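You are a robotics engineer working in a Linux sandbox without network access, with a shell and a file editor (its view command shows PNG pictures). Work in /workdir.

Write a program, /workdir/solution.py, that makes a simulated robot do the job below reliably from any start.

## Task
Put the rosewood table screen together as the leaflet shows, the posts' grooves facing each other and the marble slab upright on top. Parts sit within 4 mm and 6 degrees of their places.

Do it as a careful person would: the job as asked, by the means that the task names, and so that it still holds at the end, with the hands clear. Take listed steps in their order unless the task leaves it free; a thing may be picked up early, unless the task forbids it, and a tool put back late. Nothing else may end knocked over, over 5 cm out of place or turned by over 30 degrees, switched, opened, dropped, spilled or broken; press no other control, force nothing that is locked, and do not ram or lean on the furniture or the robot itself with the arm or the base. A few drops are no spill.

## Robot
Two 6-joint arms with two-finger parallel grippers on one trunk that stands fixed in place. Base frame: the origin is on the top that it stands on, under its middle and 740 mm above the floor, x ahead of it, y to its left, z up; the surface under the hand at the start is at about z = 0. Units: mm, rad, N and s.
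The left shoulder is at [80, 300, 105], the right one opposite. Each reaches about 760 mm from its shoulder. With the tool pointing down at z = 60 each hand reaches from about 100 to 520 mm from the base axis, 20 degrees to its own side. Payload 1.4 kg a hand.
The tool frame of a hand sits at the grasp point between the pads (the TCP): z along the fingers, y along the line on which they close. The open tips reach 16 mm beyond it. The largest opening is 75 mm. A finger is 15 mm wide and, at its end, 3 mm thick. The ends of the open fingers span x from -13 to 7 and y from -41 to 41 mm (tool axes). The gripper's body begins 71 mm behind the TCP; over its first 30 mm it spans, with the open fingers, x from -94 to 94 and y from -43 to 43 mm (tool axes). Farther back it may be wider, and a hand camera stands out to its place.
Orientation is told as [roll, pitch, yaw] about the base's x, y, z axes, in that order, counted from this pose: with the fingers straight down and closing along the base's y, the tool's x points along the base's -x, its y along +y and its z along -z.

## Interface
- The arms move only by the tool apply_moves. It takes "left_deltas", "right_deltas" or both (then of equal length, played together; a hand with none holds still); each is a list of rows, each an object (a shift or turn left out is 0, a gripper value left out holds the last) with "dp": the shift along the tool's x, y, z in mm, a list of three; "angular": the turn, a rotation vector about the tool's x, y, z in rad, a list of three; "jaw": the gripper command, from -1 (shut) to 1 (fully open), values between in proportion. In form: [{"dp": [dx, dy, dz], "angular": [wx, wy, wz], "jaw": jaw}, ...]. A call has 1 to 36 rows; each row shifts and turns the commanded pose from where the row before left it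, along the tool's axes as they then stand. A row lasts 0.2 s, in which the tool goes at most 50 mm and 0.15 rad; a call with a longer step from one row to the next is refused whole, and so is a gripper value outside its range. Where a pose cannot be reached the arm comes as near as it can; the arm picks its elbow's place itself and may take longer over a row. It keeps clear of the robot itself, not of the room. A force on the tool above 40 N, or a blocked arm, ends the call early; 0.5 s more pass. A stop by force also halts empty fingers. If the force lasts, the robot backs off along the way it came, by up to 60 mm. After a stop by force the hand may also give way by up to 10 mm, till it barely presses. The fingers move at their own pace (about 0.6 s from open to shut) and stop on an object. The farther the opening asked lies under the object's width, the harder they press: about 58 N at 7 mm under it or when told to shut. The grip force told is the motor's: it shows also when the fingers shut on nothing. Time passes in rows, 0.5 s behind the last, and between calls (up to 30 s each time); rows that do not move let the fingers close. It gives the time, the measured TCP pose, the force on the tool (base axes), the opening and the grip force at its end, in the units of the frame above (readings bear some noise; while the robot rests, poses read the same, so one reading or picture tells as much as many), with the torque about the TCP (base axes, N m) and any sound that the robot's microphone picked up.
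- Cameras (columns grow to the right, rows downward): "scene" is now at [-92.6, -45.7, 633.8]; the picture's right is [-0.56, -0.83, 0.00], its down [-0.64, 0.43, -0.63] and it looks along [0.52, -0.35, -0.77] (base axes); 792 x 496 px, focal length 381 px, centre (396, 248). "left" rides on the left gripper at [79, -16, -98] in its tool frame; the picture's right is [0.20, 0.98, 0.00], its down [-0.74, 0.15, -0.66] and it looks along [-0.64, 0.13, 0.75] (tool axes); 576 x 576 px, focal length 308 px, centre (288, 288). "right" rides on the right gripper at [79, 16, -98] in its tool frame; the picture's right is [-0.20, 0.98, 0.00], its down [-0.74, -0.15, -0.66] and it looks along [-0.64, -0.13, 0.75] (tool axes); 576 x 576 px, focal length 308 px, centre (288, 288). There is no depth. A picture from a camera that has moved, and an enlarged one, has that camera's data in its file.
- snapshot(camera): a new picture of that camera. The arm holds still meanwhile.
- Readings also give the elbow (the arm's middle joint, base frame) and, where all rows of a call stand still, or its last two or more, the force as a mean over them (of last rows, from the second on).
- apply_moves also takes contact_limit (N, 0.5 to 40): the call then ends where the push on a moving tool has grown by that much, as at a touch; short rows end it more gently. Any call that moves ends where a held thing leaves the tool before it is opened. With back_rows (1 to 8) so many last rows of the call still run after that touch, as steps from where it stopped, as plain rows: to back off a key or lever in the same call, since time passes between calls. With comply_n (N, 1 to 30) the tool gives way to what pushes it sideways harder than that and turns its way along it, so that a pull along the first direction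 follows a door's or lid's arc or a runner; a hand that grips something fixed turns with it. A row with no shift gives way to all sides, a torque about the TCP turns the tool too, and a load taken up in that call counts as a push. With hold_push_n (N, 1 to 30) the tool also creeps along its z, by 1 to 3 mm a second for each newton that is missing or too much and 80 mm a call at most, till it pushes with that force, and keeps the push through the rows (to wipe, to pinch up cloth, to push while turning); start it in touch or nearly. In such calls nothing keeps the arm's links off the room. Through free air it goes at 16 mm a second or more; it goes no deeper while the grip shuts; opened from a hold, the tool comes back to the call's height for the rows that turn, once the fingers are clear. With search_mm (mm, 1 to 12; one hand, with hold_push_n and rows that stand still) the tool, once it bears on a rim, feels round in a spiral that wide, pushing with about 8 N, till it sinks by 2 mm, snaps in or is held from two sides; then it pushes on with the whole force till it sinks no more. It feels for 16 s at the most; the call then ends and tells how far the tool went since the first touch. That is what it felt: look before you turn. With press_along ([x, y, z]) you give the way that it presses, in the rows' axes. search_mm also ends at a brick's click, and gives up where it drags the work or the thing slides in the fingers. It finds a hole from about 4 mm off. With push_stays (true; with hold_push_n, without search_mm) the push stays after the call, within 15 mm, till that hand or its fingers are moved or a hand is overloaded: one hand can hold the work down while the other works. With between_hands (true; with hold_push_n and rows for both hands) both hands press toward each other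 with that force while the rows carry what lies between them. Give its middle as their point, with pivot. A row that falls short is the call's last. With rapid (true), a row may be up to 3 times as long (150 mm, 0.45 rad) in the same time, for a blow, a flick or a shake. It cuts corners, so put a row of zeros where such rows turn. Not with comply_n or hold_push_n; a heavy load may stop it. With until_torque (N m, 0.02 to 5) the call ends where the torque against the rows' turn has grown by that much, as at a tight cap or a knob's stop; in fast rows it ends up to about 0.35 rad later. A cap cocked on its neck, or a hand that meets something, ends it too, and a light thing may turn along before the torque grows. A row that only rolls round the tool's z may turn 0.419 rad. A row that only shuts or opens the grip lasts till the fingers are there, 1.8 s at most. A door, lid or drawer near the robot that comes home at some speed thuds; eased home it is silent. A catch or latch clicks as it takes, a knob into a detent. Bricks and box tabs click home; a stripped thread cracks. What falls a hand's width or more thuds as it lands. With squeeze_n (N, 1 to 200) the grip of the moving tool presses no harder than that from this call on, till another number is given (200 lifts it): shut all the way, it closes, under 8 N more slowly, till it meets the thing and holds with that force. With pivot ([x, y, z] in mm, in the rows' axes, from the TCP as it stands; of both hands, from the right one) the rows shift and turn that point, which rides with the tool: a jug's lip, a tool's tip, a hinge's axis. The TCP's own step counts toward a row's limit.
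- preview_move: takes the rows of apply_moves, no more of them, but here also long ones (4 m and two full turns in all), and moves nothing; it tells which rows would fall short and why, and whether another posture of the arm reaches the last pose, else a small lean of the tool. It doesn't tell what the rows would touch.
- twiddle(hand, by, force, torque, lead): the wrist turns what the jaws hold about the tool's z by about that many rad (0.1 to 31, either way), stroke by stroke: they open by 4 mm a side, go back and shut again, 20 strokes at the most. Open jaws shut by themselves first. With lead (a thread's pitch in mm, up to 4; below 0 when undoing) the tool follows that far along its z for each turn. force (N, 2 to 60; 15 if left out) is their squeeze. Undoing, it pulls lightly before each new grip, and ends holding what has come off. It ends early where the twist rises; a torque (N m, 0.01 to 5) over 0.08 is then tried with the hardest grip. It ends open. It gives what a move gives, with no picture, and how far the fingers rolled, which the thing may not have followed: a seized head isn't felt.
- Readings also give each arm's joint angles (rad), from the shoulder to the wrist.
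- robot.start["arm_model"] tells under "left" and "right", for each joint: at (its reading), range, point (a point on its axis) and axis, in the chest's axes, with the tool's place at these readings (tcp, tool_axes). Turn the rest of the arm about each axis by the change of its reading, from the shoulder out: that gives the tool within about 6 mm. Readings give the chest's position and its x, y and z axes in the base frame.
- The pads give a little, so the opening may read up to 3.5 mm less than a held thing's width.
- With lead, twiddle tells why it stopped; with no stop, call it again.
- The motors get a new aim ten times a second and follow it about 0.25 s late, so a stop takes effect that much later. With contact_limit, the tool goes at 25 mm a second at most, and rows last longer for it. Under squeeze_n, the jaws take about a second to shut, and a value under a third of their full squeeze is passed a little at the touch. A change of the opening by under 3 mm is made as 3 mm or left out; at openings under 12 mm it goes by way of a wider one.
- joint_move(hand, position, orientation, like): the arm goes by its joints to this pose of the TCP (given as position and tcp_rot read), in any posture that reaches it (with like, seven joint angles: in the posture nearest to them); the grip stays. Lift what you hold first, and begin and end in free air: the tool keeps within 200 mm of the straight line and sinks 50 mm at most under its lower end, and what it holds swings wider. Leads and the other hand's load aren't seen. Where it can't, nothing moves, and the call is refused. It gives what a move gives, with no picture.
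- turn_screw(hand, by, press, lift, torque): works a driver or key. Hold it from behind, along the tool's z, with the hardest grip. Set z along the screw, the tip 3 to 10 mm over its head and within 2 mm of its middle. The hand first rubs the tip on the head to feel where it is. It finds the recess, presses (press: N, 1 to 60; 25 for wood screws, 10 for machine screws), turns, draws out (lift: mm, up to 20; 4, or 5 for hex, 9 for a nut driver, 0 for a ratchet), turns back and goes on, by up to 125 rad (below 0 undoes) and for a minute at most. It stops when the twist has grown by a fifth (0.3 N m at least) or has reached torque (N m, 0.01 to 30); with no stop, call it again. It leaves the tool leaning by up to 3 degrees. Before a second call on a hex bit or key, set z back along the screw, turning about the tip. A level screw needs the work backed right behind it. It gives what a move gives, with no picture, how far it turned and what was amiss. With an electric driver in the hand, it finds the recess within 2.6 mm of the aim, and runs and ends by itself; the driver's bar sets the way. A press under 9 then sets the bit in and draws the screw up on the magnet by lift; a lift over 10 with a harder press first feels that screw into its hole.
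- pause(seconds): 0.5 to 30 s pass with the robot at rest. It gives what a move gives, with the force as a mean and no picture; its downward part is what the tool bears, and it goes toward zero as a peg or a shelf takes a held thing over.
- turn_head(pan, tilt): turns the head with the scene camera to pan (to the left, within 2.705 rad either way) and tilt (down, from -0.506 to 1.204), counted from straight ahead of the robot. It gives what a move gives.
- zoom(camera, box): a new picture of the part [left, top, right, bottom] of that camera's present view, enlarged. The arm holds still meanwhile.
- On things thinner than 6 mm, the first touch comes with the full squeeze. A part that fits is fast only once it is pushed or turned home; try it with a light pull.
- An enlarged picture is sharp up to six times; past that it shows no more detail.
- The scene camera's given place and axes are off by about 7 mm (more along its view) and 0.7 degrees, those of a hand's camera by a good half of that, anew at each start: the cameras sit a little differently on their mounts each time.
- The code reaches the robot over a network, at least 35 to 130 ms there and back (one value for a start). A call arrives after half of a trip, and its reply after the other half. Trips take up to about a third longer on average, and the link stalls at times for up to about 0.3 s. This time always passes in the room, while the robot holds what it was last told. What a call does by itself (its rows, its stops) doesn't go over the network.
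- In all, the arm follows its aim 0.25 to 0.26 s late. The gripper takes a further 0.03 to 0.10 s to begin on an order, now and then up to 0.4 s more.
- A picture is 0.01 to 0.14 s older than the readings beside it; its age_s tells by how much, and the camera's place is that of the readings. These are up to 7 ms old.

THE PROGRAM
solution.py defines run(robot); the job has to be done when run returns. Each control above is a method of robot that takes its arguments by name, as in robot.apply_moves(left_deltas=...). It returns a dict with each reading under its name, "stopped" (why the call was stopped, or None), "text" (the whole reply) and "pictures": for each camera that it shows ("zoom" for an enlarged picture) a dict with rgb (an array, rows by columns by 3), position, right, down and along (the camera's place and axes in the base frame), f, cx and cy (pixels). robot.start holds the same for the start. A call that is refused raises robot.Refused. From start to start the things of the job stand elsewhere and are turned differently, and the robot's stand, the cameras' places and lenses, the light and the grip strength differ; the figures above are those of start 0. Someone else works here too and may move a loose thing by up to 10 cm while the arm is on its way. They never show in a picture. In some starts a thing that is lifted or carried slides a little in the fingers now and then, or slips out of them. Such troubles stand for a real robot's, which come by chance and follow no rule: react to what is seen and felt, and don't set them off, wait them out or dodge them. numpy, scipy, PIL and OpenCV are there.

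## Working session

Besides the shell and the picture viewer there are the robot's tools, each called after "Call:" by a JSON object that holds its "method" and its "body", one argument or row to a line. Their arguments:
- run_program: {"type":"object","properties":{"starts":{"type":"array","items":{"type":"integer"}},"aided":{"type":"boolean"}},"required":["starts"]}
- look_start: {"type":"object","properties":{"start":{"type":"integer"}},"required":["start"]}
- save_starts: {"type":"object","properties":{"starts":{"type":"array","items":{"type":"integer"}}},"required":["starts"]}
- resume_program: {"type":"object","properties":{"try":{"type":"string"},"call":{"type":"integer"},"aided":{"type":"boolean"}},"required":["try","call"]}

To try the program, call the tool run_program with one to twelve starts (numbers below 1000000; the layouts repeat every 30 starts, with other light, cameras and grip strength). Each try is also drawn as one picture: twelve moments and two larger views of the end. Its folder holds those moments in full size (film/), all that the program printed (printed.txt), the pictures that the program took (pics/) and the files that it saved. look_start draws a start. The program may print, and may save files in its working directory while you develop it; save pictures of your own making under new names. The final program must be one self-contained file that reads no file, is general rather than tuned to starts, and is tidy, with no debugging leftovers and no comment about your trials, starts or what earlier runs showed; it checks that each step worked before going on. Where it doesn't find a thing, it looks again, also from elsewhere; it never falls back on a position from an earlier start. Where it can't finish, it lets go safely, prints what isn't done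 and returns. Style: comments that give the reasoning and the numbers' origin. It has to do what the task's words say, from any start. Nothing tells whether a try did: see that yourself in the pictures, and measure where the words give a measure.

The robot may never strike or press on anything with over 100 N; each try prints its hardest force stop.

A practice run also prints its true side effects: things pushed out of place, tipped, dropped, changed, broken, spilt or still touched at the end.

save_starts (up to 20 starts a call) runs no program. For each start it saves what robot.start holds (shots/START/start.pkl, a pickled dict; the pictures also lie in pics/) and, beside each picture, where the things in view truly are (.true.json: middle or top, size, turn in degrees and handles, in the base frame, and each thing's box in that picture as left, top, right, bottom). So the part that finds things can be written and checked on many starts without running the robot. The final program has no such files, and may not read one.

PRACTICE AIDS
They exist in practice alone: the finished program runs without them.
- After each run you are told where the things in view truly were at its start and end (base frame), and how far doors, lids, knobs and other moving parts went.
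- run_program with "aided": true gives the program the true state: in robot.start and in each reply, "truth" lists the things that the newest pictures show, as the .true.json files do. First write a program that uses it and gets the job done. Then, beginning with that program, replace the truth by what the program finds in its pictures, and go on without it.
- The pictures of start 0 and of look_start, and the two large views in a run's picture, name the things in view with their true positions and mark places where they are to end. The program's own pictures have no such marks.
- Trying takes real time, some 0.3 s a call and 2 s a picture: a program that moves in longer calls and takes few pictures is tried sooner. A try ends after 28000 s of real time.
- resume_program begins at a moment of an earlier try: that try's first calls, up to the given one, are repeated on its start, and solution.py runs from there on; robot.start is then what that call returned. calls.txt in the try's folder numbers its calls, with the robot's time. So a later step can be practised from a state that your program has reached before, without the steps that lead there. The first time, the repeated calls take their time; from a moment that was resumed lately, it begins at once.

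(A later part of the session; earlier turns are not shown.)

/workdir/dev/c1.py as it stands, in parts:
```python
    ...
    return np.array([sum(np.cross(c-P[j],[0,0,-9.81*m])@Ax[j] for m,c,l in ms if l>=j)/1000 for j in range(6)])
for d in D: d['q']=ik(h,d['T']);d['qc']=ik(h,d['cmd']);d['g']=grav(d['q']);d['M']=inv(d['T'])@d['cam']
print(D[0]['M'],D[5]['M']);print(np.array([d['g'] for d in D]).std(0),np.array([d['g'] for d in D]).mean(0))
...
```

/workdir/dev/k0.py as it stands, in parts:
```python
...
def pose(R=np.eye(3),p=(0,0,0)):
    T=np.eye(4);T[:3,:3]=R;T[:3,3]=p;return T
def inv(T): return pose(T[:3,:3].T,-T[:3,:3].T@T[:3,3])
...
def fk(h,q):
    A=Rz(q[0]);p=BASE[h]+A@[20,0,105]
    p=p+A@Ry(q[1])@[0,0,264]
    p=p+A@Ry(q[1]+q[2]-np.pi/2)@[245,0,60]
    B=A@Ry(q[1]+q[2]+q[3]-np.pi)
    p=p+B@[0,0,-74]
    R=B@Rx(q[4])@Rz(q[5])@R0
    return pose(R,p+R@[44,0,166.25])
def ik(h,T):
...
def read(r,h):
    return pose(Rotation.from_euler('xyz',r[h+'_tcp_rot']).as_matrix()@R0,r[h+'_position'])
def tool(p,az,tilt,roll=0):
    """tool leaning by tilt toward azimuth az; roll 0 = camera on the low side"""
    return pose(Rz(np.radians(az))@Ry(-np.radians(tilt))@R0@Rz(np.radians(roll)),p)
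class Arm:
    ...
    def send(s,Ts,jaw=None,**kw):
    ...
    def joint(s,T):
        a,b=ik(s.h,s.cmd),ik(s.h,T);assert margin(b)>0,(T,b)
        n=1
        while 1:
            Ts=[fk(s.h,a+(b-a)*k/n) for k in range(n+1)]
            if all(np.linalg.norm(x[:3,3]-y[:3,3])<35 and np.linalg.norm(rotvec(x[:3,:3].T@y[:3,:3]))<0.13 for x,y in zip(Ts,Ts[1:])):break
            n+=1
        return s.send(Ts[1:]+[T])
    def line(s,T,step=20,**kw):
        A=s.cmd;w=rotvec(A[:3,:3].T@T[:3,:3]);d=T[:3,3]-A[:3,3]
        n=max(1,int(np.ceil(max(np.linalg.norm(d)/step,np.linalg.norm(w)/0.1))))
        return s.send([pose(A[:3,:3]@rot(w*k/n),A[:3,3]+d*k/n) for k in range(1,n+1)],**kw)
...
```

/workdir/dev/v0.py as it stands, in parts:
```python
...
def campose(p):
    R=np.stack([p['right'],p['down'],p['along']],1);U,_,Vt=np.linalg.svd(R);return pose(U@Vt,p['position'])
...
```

View /workdir/pics/a.png

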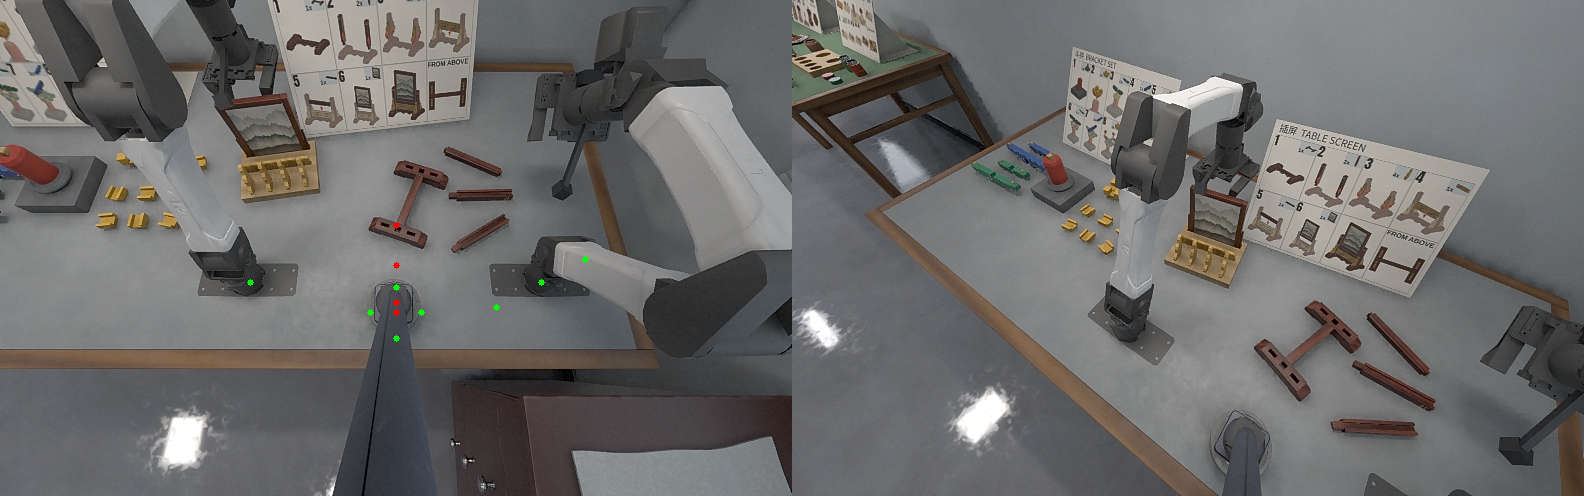

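View /workdir/pics/b.png

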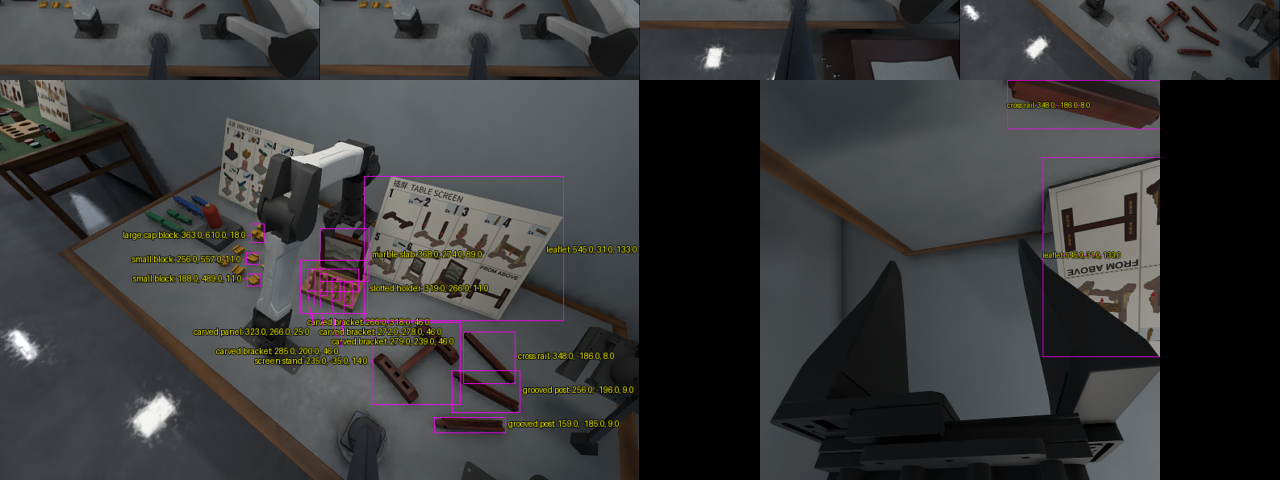

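```bash
cd /workdir/dev; python3 -c "
from k0 import *; from u import *
np.set_printoptions(precision=1,suppress=True,linewidth=200)
L=pickle.load(open('../runs/008_start3/log.pkl','rb'));q0=L[0][1].copy();q0[0]-=.004
def J(a): a=np.array(a);return np.array([a[0],a[1],a[3],a[4],np.pi/2-a[5],-a[6]])
for j in range(6):
    print(j,np.array([(J(e[3])[j]-q0[j])*1000 for e in L if e[0]==j]))
print('J1 while others',np.array([(J(e[3])[0]-q0[0])*1000 for e in L if e[0]==3]))
print('diff std',np.array([J(e[3])-e[2] for e in L]).std(0)*1000)
D=pickle.load(open('sweep8.pkl','rb'));M=np.array([inv(d['T'])@d['cam'] for d in D]);np.set_printoptions(precision=4);print(M.mean(0),M.std(0))
L=pickle.load(open('../runs/007_start8/log.pkl','rb'))
from v0 import campose
for e in L[:4]: print(e['pic']['position'],e['pic']['along'],e['pic']['f'],e['pic']['cx'])
for s in range(6):
  d=pickle.load(open(f'../shots/{s}/start.pkl','rb'))
  for h in ('right','left'): print(h,(inv(read(d,h))@campose(d['pictures'][h]))[:3].round(3).tolist())
"
sed -e "s/for d in D: d\['q'\]=ik(h,d\['T'\])/M0=np.mean([inv(d['T'])@d['cam'] for d in D],0);U,_,V=np.linalg.svd(M0[:3,:3]);M0[:3,:3]=U@V\nfor d in D: d['T']=d['cam']@inv(M0);d['q']=ik(h,d['T'])/" -e "s/for mode in .*/for mode in ('g','gb','gbl'):/" c1.py > c2.py; python3 c2.py | tail -9
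```

```text
0 [ 10.  12.  12.  17.  17.  23.  17.  16.  12.   9.   5.  -2.  -7. -10. -10. -16. -14. -14. -10.  -3.]
1 [ 1.3  1.3  4.3  8.3  8.3 13.3 18.3 17.3 17.3 17.3  4.3  4.3 -0.7 -3.7 -7.7 -9.7 -9.7 -9.7 -9.7 -0.7]
2 [ 4.7  8.7  8.7 16.7 18.7 20.7 18.7 18.7 18.7 18.7 15.7 13.7 11.7  4.7 -0.3 -5.3 -4.3 -4.3 -4.3 -0.3]
3 [ -2.5  -0.5  13.5  13.5  13.5  20.5  20.5  20.5  16.5  14.5  11.5   0.5  -0.5  -2.5  -4.5 -13.5 -13.5 -13.5  -9.5  -9.5]
4 [ -0.2   4.8   4.8   8.8  22.8  22.8  22.8  25.8  13.8  13.8   1.8   3.8   3.8  -3.2 -16.2 -16.2 -16.2 -17.2  -3.2  -2.2]
5 [-2.  7.  5. 10. 12. 16. 16. 14. 14.  9.  9.  7.  3.  2. -7. -7. -7. -7. -5. -5.]
J1 while others [ 0.  2. -2.  0. -2. -2. -2.  2.  0.  0.  2.  0.  0.  0.  0.  0.  0.  0. -2.  0.]
diff std [0.9 0.8 0.8 1.  1.2 1. ]
[[ -0.2019  -0.7386  -0.6432  78.5352]
 [  0.9794  -0.1511  -0.1339  16.1729]
 [  0.0017  -0.657    0.7539 -98.3258]
 [  0.       0.       0.       1.    ]] [[0.0009 0.0011 0.0013 0.208 ]
 [0.0002 0.001  0.001  0.1883]
 [0.0012 0.0012 0.001  0.2122]
 [0.     0.     0.     0.    ]]
[ 248.  -206.4  178. ] [ 0.431   0.8886 -0.1574] 308.3 288.0
[ 248.  -206.3  178. ] [ 0.4309  0.8886 -0.1574] 986.6 233.6
[ 248.  -206.3  178. ] [ 0.4309  0.8886 -0.1575] 1268.5 444.3
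[ 248.  -206.3  178. ] [ 0.4308  0.8886 -0.1575] 1268.5 650.1
right [[-0.201, -0.74, -0.642, 78.428], [0.98, -0.152, -0.132, 16.24], [0.0, -0.655, 0.755, -98.656]]
left [[0.204, -0.739, -0.642, 79.338], [0.979, 0.154, 0.133, -17.275], [0.001, -0.655, 0.755, -96.428]]
right [[-0.204, -0.737, -0.644, 78.466], [0.979, -0.155, -0.132, 16.543], [-0.002, -0.658, 0.753, -98.729]]
left [[0.203, -0.738, -0.643, 77.778], [0.979, 0.152, 0.135, -15.531], [-0.002, -0.657, 0.754, -96.463]]
right [[-0.204, -0.738, -0.643, 78.504], [0.979, -0.153, -0.134, 16.213], [0.001, -0.657, 0.754, -98.252]]
left [[0.201, -0.738, -0.644, 78.871], [0.98, 0.151, 0.133, -15.219], [-0.001, -0.657, 0.754, -96.697]]
right [[-0.203, -0.738, -0.644, 78.427], [0.979, -0.153, -0.134, 16.342], [0.0, -0.657, 0.754, -98.663]]
left [[0.204, -0.737, -0.644, 78.821], [0.979, 0.154, 0.133, -17.531], [0.001, -0.658, 0.753, -96.199]]
right [[-0.203, -0.738, -0.643, 78.69], [0.979, -0.154, -0.133, 16.389], [-0.001, -0.657, 0.754, -98.32]]
left [[0.201, -0.739, -0.643, 78.488], [0.98, 0.15, 0.133, -17.419], [-0.002, -0.656, 0.754, -96.091]]
right [[-0.201, -0.739, -0.642, 78.622], [0.979, -0.152, -0.132, 16.338], [0.0, -0.656, 0.755, -98.45]]
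left [[0.203, -0.738, -0.643, 78.298], [0.979, 0.152, 0.134, -17.327], [-0.001, -0.657, 0.754, -96.811]]
g rms [0.73 0.64 0.41 0.51 0.38 0.4 ] med [0.42 0.33 0.2  0.33 0.29 0.31]
  mount [ 0.44  1.53 -6.31] [-0.27 -0.14 -0.12] off [-0.42  0.37 -1.2   1.06 -0.16 -0.67]
   [[0.0, -0.01, 0.14, 0.78, -0.17, 0.3], [0.0, 0.0, 0.0, 0.0, 0.0, 0.0], [0.0, 0.0, 0.0, 0.0, 0.0, 0.0], [0.0, 0.0, 0.0, 0.0, 0.0, 0.0]]
gb rms [0.68 0.52 0.4  0.41 0.4  0.38] med [0.38 0.34 0.21 0.34 0.3  0.28]
  mount [ 0.4   1.36 -6.16] [-0.29 -0.13 -0.1 ] off [-0.4   0.08 -0.63  1.11 -0.19 -0.73]
   [[-0.0, -0.02, 0.14, 0.58, -0.23, 0.01], [-0.0, 0.37, -0.63, 0.06, 0.04, 0.16], [0.0, 0.0, 0.0, 0.0, 0.0, 0.0], [0.0, 0.0, 0.0, 0.0, 0.0, 0.0]]
gbl rms [0.65 0.5  0.38 0.39 0.4  0.36] med [0.38 0.32 0.27 0.3  0.27 0.28]
  mount [ 0.34  1.1  -5.94] [-0.31 -0.12 -0.11] off [-0.37  0.17 -0.8   1.19 -0.21 -0.34]
   [[0.0, -0.01, 0.21, 0.59, -0.2, 0.01], [0.0, 0.37, -0.8, 0.04, 0.05, 0.18], [-0.0, 0.1, -0.09, 0.0, 0.02, 0.43], [0.0, 0.0, 0.0, 0.0, 0.0, 0.0]]
```

```bash
cd /workdir; cat > dev/e4.py <<'E'
def run(robot):
    np.set_printoptions(precision=1,suppress=True,linewidth=200)
    A=Arm(robot,'right');rng=np.random.default_rng(0)
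    A.line(tool([340,-300,150],0,20))
    G=tool([350,-250,150],50,45);A.joint(G)
    def J():
        a=np.array(A.last['right_joint angles']);return (np.array([a[0],a[1],a[3],a[4],np.pi/2-a[5],-a[6]])+ik('right',A.T()))/2
    def rep(tag,E,Q): print(tag,'pos mean',np.mean(E,0),'std',np.std(E,0).round(2).tolist(),'joint mean',np.mean(Q,0)*1000,'std',np.std(Q,0)*1000,flush=True)
    def trial(tag,rows,n=10):
        E=[];Q=[]
        for k in range(n):
            T=pose(p=rng.uniform(-2,2,3)*[1,1,0])@G
            A.send(rows(T));E.append(A.T()[:3,3]-T[:3,3]);Q.append(J()-ik('right',T))
        rep(tag,E,Q)
    up=lambda T,h:pose(p=[0,0,h])@T
    jo=lambda T,d:fk('right',ik('right',T)+d)
    trial('direct',lambda T:[T])
    trial('updown',lambda T:[up(T,h) for h in (6,12,12,9,6,3,0)])
    d=np.array([1,1,-1,1,1,1.])*0.01
    trial('oneside',lambda T:[jo(T,d*a) for a in (1.5,3,3,2.25,1.5,.75,0)])
    trial('oneside slow',lambda T:[jo(T,d*a) for a in (1.5,3,3,2.5,2,1.6,1.2,.9,.6,.4,.2,.1,0)])
    trial('dither',lambda T:[jo(T,d*a) for a in (2,-1.8,1.6,-1.4,1.2,-1,.8,-.6,.4,-.2,0)])
    trial('dither2',lambda T:[jo(T,d*a) for a in (1.6,1.6,-1.3,-1.3,1,1,-.8,-.8,.6,.6,-.4,-.4,.2,.2,0)])
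    # stepwise descent
    A.send([up(G,h) for h in (8,16,16)])
    for h in np.arange(14,-12,-2):
        A.send([up(G,h)]);print(h,A.T()[:3,3]-up(G,h)[:3,3],(J()-ik('right',up(G,h)))*1000)
E
cat dev/k0.py dev/e4.py > solution.py
```

```text
(no output)
```

Call:
{"method": "run_program", "body": {
  "starts": [3,11],
  "aided": true
}}

```text
start 3: the program ran to its end; ended at 161 s after 76 calls; force stops 0; side effects: none; picture: runs/009_start3/film.png
truly, at the start (base frame, mm): screen stand middle [277.0, 34.0, 14.0], turned -122.0 degrees; grooved post middle [159.0, -185.0, 9.0], turned 122.0 degrees; grooved post middle [256.0, -196.0, 9.0], turned 91.0 degrees; carved bracket middle [266.0, 318.0, 46.0], turned -171.0 degrees; carved bracket middle [272.0, 278.0, 46.0], turned -171.0 degrees; carved bracket middle [279.0, 239.0, 46.0], turned -171.0 degrees; carved bracket middle [285.0, 200.0, 46.0], turned -171.0 degrees; carved panel middle [323.0, 266.0, 25.0], turned -81.0 degrees; cross rail middle [348.0, -186.0, 8.0], turned 62.0 degrees; marble slab middle [368.0, 274.0, 89.0], turned -81.0 degrees; slotted holder middle [319.0, 266.0, 11.0], turned -81.0 degrees; small block middle [338.0, 460.0, 11.0], turned -76.0 degrees; small block middle [188.0, 489.0, 11.0], turned -102.0 degrees; leaflet middle [545.0, 31.0, 133.0], turned -82.0 degrees; small block middle [256.0, 557.0, 11.0], turned -87.0 degrees; large cap block middle [363.0, 610.0, 18.0], turned -82.0 degrees
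truly, at the end (base frame, mm): screen stand middle [277.0, 34.0, 14.0], turned -122.0 degrees; grooved post middle [159.0, -185.0, 9.0], turned 122.0 degrees; grooved post middle [256.0, -196.0, 9.0], turned 91.0 degrees; carved bracket middle [266.0, 318.0, 46.0], turned -171.0 degrees; carved bracket middle [272.0, 278.0, 46.0], turned -171.0 degrees; carved bracket middle [279.0, 239.0, 46.0], turned -171.0 degrees; carved bracket middle [285.0, 200.0, 46.0], turned -171.0 degrees; carved panel middle [323.0, 266.0, 25.0], turned -81.0 degrees; cross rail middle [348.0, -186.0, 8.0], turned 62.0 degrees; marble slab middle [368.0, 274.0, 89.0], turned -81.0 degrees; slotted holder middle [319.0, 266.0, 11.0], turned -81.0 degrees; small block middle [338.0, 460.0, 11.0], turned -76.0 degrees; small block middle [328.0, 525.0, 11.0], turned 10.0 degrees; small block middle [188.0, 489.0, 11.0], turned -102.0 degrees; leaflet middle [545.0, 31.0, 133.0], turned -82.0 degrees; small block middle [256.0, 557.0, 11.0], turned -87.0 degrees
direct pos mean [ 0.  -0.3 -0.5] std [1.21, 0.63, 0.2] joint mean [ 0.6  4.9 -4.5  5.3 -4.  -1.6] std [2.8 5.5 4.9 3.2 2.1 3.7]
updown pos mean [-0.  -0.3  1.8] std [0.54, 0.43, 1.07] joint mean [  0.4   3.1 -11.3  11.9  -2.5  -1.1] std [2.  3.2 3.  4.5 1.8 2.5]
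oneside pos mean [0.1 1.8 0.7] std [0.32, 0.71, 0.57] joint mean [ 4.1  6.1 -8.6  8.6  4.   3.8] std [3.4 2.4 2.9 3.6 2.6 4. ]
oneside slow pos mean [0.3 0.2 0.9] std [0.46, 0.66, 0.49] joint mean [ -0.9   7.8 -11.1  12.3   4.    7.5] std [3.1 1.7 2.  1.3 2.6 2.8]
dither pos mean [-0.5 -1.3  0.8] std [0.69, 0.64, 0.75] joint mean [-3.9  2.8 -7.5 12.  -1.   2.3] std [2.1 1.6 3.1 3.5 1.1 2.3]
dither2 pos mean [-0.2 -1.5  1.3] std [1.02, 0.39, 0.44] joint mean [-4.8  2.9 -9.7 12.8 -0.6  3.7] std [1.7 3.6 3.2 2.5 3.3 1.7]
14 [-0.8 -0.7  1.9] [ -0.4   3.8 -13.7  19.4  -4.8   3.8]
12 [-0.7 -1.6  3.7] [ -3.3   3.6 -20.7  24.9  -3.9   4.1]
10 [-0.5 -1.5  5.2] [ -2.5   2.2 -25.6  27.6  -5.3   3.3]
8 [ 0.3 -1.4  4.5] [ -2.4   4.4 -23.3  24.1  -5.    2.9]
6 [ 0.4 -1.8  4. ] [ -3.1   6.1 -24.1  23.9  -4.6   4.7]
4 [-0.5 -1.7  3.5] [ -3.3   5.6 -21.6  26.2  -4.2   4.5]
2 [-0.8 -1.5  3.4] [ -3.2   5.3 -21.7  27.9  -3.9   4.6]
0 [ 0.2 -1.1  4.2] [ -0.7   5.6 -23.4  24.3  -5.3   3.2]
-2 [-0.8 -0.6  3.6] [  0.6   4.2 -22.3  26.4  -4.5   3.2]
-4 [-0.8 -1.7  4.1] [ -3.2   6.  -25.4  31.8  -4.6   4. ]
-6 [-1.  -1.4  4.6] [ -2.6   4.4 -27.4  34.5  -4.9   3.3]
-8 [-0.2 -1.2  4.6] [ -1.6   4.1 -25.1  28.3  -3.9   3.6]
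-10 [-0.1 -1.6  5.1] [ -3.2   5.2 -28.5  32.7  -4.    4.9]

start 11: the program ran to its end; ended at 156 s after 76 calls; force stops 0; side effects: none; picture: runs/009_start11/film.png
truly, at the start (base frame, mm): screen stand middle [231.0, 22.0, 14.0], turned 23.0 degrees; grooved post middle [154.0, -172.0, 9.0], turned 107.0 degrees; grooved post middle [229.0, -203.0, 9.0], turned 95.0 degrees; carved bracket middle [254.0, 298.0, 46.0], turned -167.0 degrees; carved bracket middle [263.0, 259.0, 46.0], turned -167.0 degrees; carved bracket middle [272.0, 220.0, 46.0], turned -167.0 degrees; carved bracket middle [281.0, 181.0, 46.0], turned -167.0 degrees; carved panel middle [314.0, 251.0, 25.0], turned -77.0 degrees; cross rail middle [322.0, -226.0, 8.0], turned -113.0 degrees; marble slab middle [359.0, 261.0, 89.0], turned -77.0 degrees; slotted holder middle [310.0, 250.0, 11.0], turned -77.0 degrees; leaflet middle [507.0, -96.0, 133.0], turned -99.0 degrees; small block middle [338.0, 460.0, 11.0], turned -76.0 degrees; small block middle [188.0, 489.0, 11.0], turned -102.0 degrees; small block middle [256.0, 557.0, 11.0], turned -87.0 degrees; large cap block middle [363.0, 610.0, 18.0], turned -82.0 degrees
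truly, at the end (base frame, mm): screen stand middle [231.0, 22.0, 14.0], turned 23.0 degrees; grooved post middle [154.0, -172.0, 9.0], turned 107.0 degrees; grooved post middle [229.0, -203.0, 9.0], turned 95.0 degrees; carved bracket middle [254.0, 298.0, 46.0], turned -167.0 degrees; carved bracket middle [263.0, 259.0, 46.0], turned -167.0 degrees; carved bracket middle [272.0, 220.0, 46.0], turned -167.0 degrees; carved bracket middle [281.0, 181.0, 46.0], turned -167.0 degrees; carved panel middle [314.0, 251.0, 25.0], turned -77.0 degrees; cross rail middle [322.0, -226.0, 8.0], turned -113.0 degrees; marble slab middle [359.0, 261.0, 89.0], turned -77.0 degrees; slotted holder middle [310.0, 250.0, 11.0], turned -77.0 degrees; small block middle [338.0, 460.0, 11.0], turned -76.0 degrees; leaflet middle [507.0, -96.0, 133.0], turned -99.0 degrees; small block middle [328.0, 525.0, 11.0], turned 10.0 degrees; small block middle [188.0, 489.0, 11.0], turned -102.0 degrees; small block middle [256.0, 557.0, 11.0], turned -87.0 degrees
direct pos mean [ 0.4 -0.6 -0.6] std [1.27, 0.58, 0.24] joint mean [-0.6  2.5 -0.9 -0.4 -2.7 -0.4] std [2.8 5.  3.5 3.3 2.4 3.9]
updown pos mean [ 0.2 -0.3  1.5] std [0.29, 0.41, 0.81] joint mean [-0.1  1.6 -8.   7.2 -2.2 -0.8] std [1.9 3.  1.7 1.7 1.9 2.5]
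oneside pos mean [0.3 1.6 1.1] std [0.29, 0.35, 0.35] joint mean [ 1.7  5.5 -8.1  7.8  8.3  6.8] std [1.3 1.6 2.1 3.4 1.7 1.9]
oneside slow pos mean [0.2 0.6 1. ] std [0.38, 0.49, 0.39] joint mean [-0.3  6.3 -9.6  9.9  5.2  4.5] std [1.7 2.  1.5 2.7 2.6 2.1]
dither pos mean [-0.5 -1.1  0.9] std [0.67, 0.44, 0.29] joint mean [-3.6  1.9 -6.8 10.8 -0.6  3.3] std [1.5 1.8 2.3 2.4 1.4 2.3]
dither2 pos mean [-0.3 -1.   1.1] std [0.3, 0.39, 0.68] joint mean [-4.1  3.4 -9.2 12.5  1.5  4.9] std [1.6 1.6 1.6 1.2 2.1 2.5]
14 [-0.4 -1.2  0.3] [ -3.8   7.1 -10.3  14.9  -0.2   3.6]
12 [ 0.3 -1.1  2.5] [ -3.7   7.9 -18.7  19.2   0.2   3.9]
10 [ 0.6 -1.3  3.4] [ -4.    8.6 -23.   23.    0.    3.6]
8 [ 0.5 -1.3  3.1] [ -4.    8.5 -22.3  21.9   0.    3.6]
6 [ 0.3 -1.3  2.7] [ -4.2   8.6 -20.1  21.2   0.5   4.1]
4 [ 0.6 -1.3  3.3] [ -4.2   9.3 -23.2  23.5   0.4   3.3]
2 [ 0.9 -1.3  3.2] [ -3.9   9.6 -23.6  22.2   0.    3.6]
0 [-0.3 -1.4  2.3] [ -5.3   7.8 -18.8  22.8  -0.1   2.8]
-2 [ 0.  -0.7  2.2] [ -2.9   8.3 -17.6  20.    0.8   2.8]
-4 [ 0.5 -0.6  3.4] [ -2.1   8.2 -22.2  22.2  -0.4   1.7]
-6 [ 0.6 -1.1  4.1] [ -3.6   8.4 -25.2  25.3  -0.2   2.2]
-8 [ 0.7 -1.1  4. ] [ -4.1   8.  -24.8  23.7   0.8   2.2]
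-10 [-0.2 -1.2  3. ] [ -3.6   7.4 -20.8  24.7  -0.8   1.3]
```

```bash
cd /workdir; ls; ls dev runs; cat dev/k0.py
```

```text
dev
pics
runs
shots
solution.py
start0
dev:
c1.py
c2.py
e1.py
e2.py
e3.py
e4.py
f1.py
f2.py
f3.py
hold.pkl
k0.py
kin0.py
m0.py
sweep8.pkl
u.py
v0.py

runs:
002_start1
004_start3
005_start3
006_start3
007_start8
008_start3
009_start11
009_start3
import numpy as np, pickle, time
from scipy.spatial.transform import Rotation
def rot(v): return Rotation.from_rotvec(v).as_matrix()
def rotvec(R): return Rotation.from_matrix(R).as_rotvec()
def Rx(a): c,s=np.cos(a),np.sin(a); return np.array([[1,0,0],[0,c,-s],[0,s,c]])
def Ry(a): c,s=np.cos(a),np.sin(a); return np.array([[c,0,s],[0,1,0],[-s,0,c]])
def Rz(a): c,s=np.cos(a),np.sin(a); return np.array([[c,-s,0],[s,c,0],[0,0,1]])
def pose(R=np.eye(3),p=(0,0,0)):
    T=np.eye(4);T[:3,:3]=R;T[:3,3]=p;return T
def inv(T): return pose(T[:3,:3].T,-T[:3,:3].T@T[:3,3])
R0=np.diag([-1.,1,-1])
BASE={'left':np.array([60.,300,0]),'right':np.array([60.,-300,0])}
LO=np.array([-2.58,-1.536,0.035,-1.536,-1.536,-2.059]);HI=np.array([2.58,2.059,3.054,1.536,1.536,2.059])
def fk(h,q):
    A=Rz(q[0]);p=BASE[h]+A@[20,0,105]
    p=p+A@Ry(q[1])@[0,0,264]
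    p=p+A@Ry(q[1]+q[2]-np.pi/2)@[245,0,60]
    B=A@Ry(q[1]+q[2]+q[3]-np.pi)
    p=p+B@[0,0,-74]
    R=B@Rx(q[4])@Rz(q[5])@R0
    return pose(R,p+R@[44,0,166.25])
def ik(h,T):
    R=T[:3,:3];W=T[:3,3]-R@[44,0,166.25]-BASE[h]
    q0=np.arctan2(W[1],W[0]);M=Rz(-q0)@R@R0
    side=np.arcsin(np.clip(-M[1,2],-1,1));al=np.arctan2(M[0,2],M[2,2]);roll=np.arctan2(M[1,0],M[1,1])
    r=np.hypot(W[0],W[1])-20+74*np.sin(al);z=W[2]-105+74*np.cos(al)
    L1,L2=264,np.hypot(245,60);d=np.hypot(r,z)
    if d>L1+L2-0.5: return None
    q1=np.arctan2(r,z)-np.arccos((L1**2+d*d-L2**2)/(2*L1*d))
    q2=np.pi-np.arccos((L1**2+L2**2-d*d)/(2*L1*L2))+np.arctan2(60,245)
    return np.array([q0,q1,q2,al+np.pi-q1-q2,side,roll])
def margin(q): return -9 if q is None else min((q-LO).min(),(HI-q).min())
def read(r,h):
    return pose(Rotation.from_euler('xyz',r[h+'_tcp_rot']).as_matrix()@R0,r[h+'_position'])
def tool(p,az,tilt,roll=0):
    """tool leaning by tilt toward azimuth az; roll 0 = camera on the low side"""
    return pose(Rz(np.radians(az))@Ry(-np.radians(tilt))@R0@Rz(np.radians(roll)),p)
class Arm:
    def __init__(s,robot,h):
        s.r=robot;s.h=h;s.cmd=read(robot.start,h);s.last=robot.start;s.jaw=1
    def send(s,Ts,jaw=None,**kw):
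        rows=[]
        for T in Ts:
            D=inv(s.cmd)@T;rows.append({'dp':D[:3,3].tolist(),'angular':rotvec(D[:3,:3]).tolist()});s.cmd=T
        if jaw is not None: rows[0]['jaw']=jaw
        for i in range(0,len(rows),36):
            s.last=s.r.apply_moves(**{s.h+'_deltas':rows[i:i+36]},**kw)
            if s.last['stopped']: print('STOP',s.last['stopped']);break
        return s.last
    def joint(s,T):
        a,b=ik(s.h,s.cmd),ik(s.h,T);assert margin(b)>0,(T,b)
        n=1
        while 1:
            Ts=[fk(s.h,a+(b-a)*k/n) for k in range(n+1)]
            if all(np.linalg.norm(x[:3,3]-y[:3,3])<35 and np.linalg.norm(rotvec(x[:3,:3].T@y[:3,:3]))<0.13 for x,y in zip(Ts,Ts[1:])):break
            n+=1
        return s.send(Ts[1:]+[T])
    def line(s,T,step=20,**kw):
        A=s.cmd;w=rotvec(A[:3,:3].T@T[:3,:3]);d=T[:3,3]-A[:3,3]
        n=max(1,int(np.ceil(max(np.linalg.norm(d)/step,np.linalg.norm(w)/0.1))))
        return s.send([pose(A[:3,:3]@rot(w*k/n),A[:3,3]+d*k/n) for k in range(1,n+1)],**kw)
    def T(s): return read(s.last,s.h)
def proj(p,X):
    d=np.asarray(X,float)-p['position'];z=d@p['along']
    return np.stack([p['cx']+p['f']*(d@p['right'])/z,p['cy']+p['f']*(d@p['down'])/z],-1)
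```

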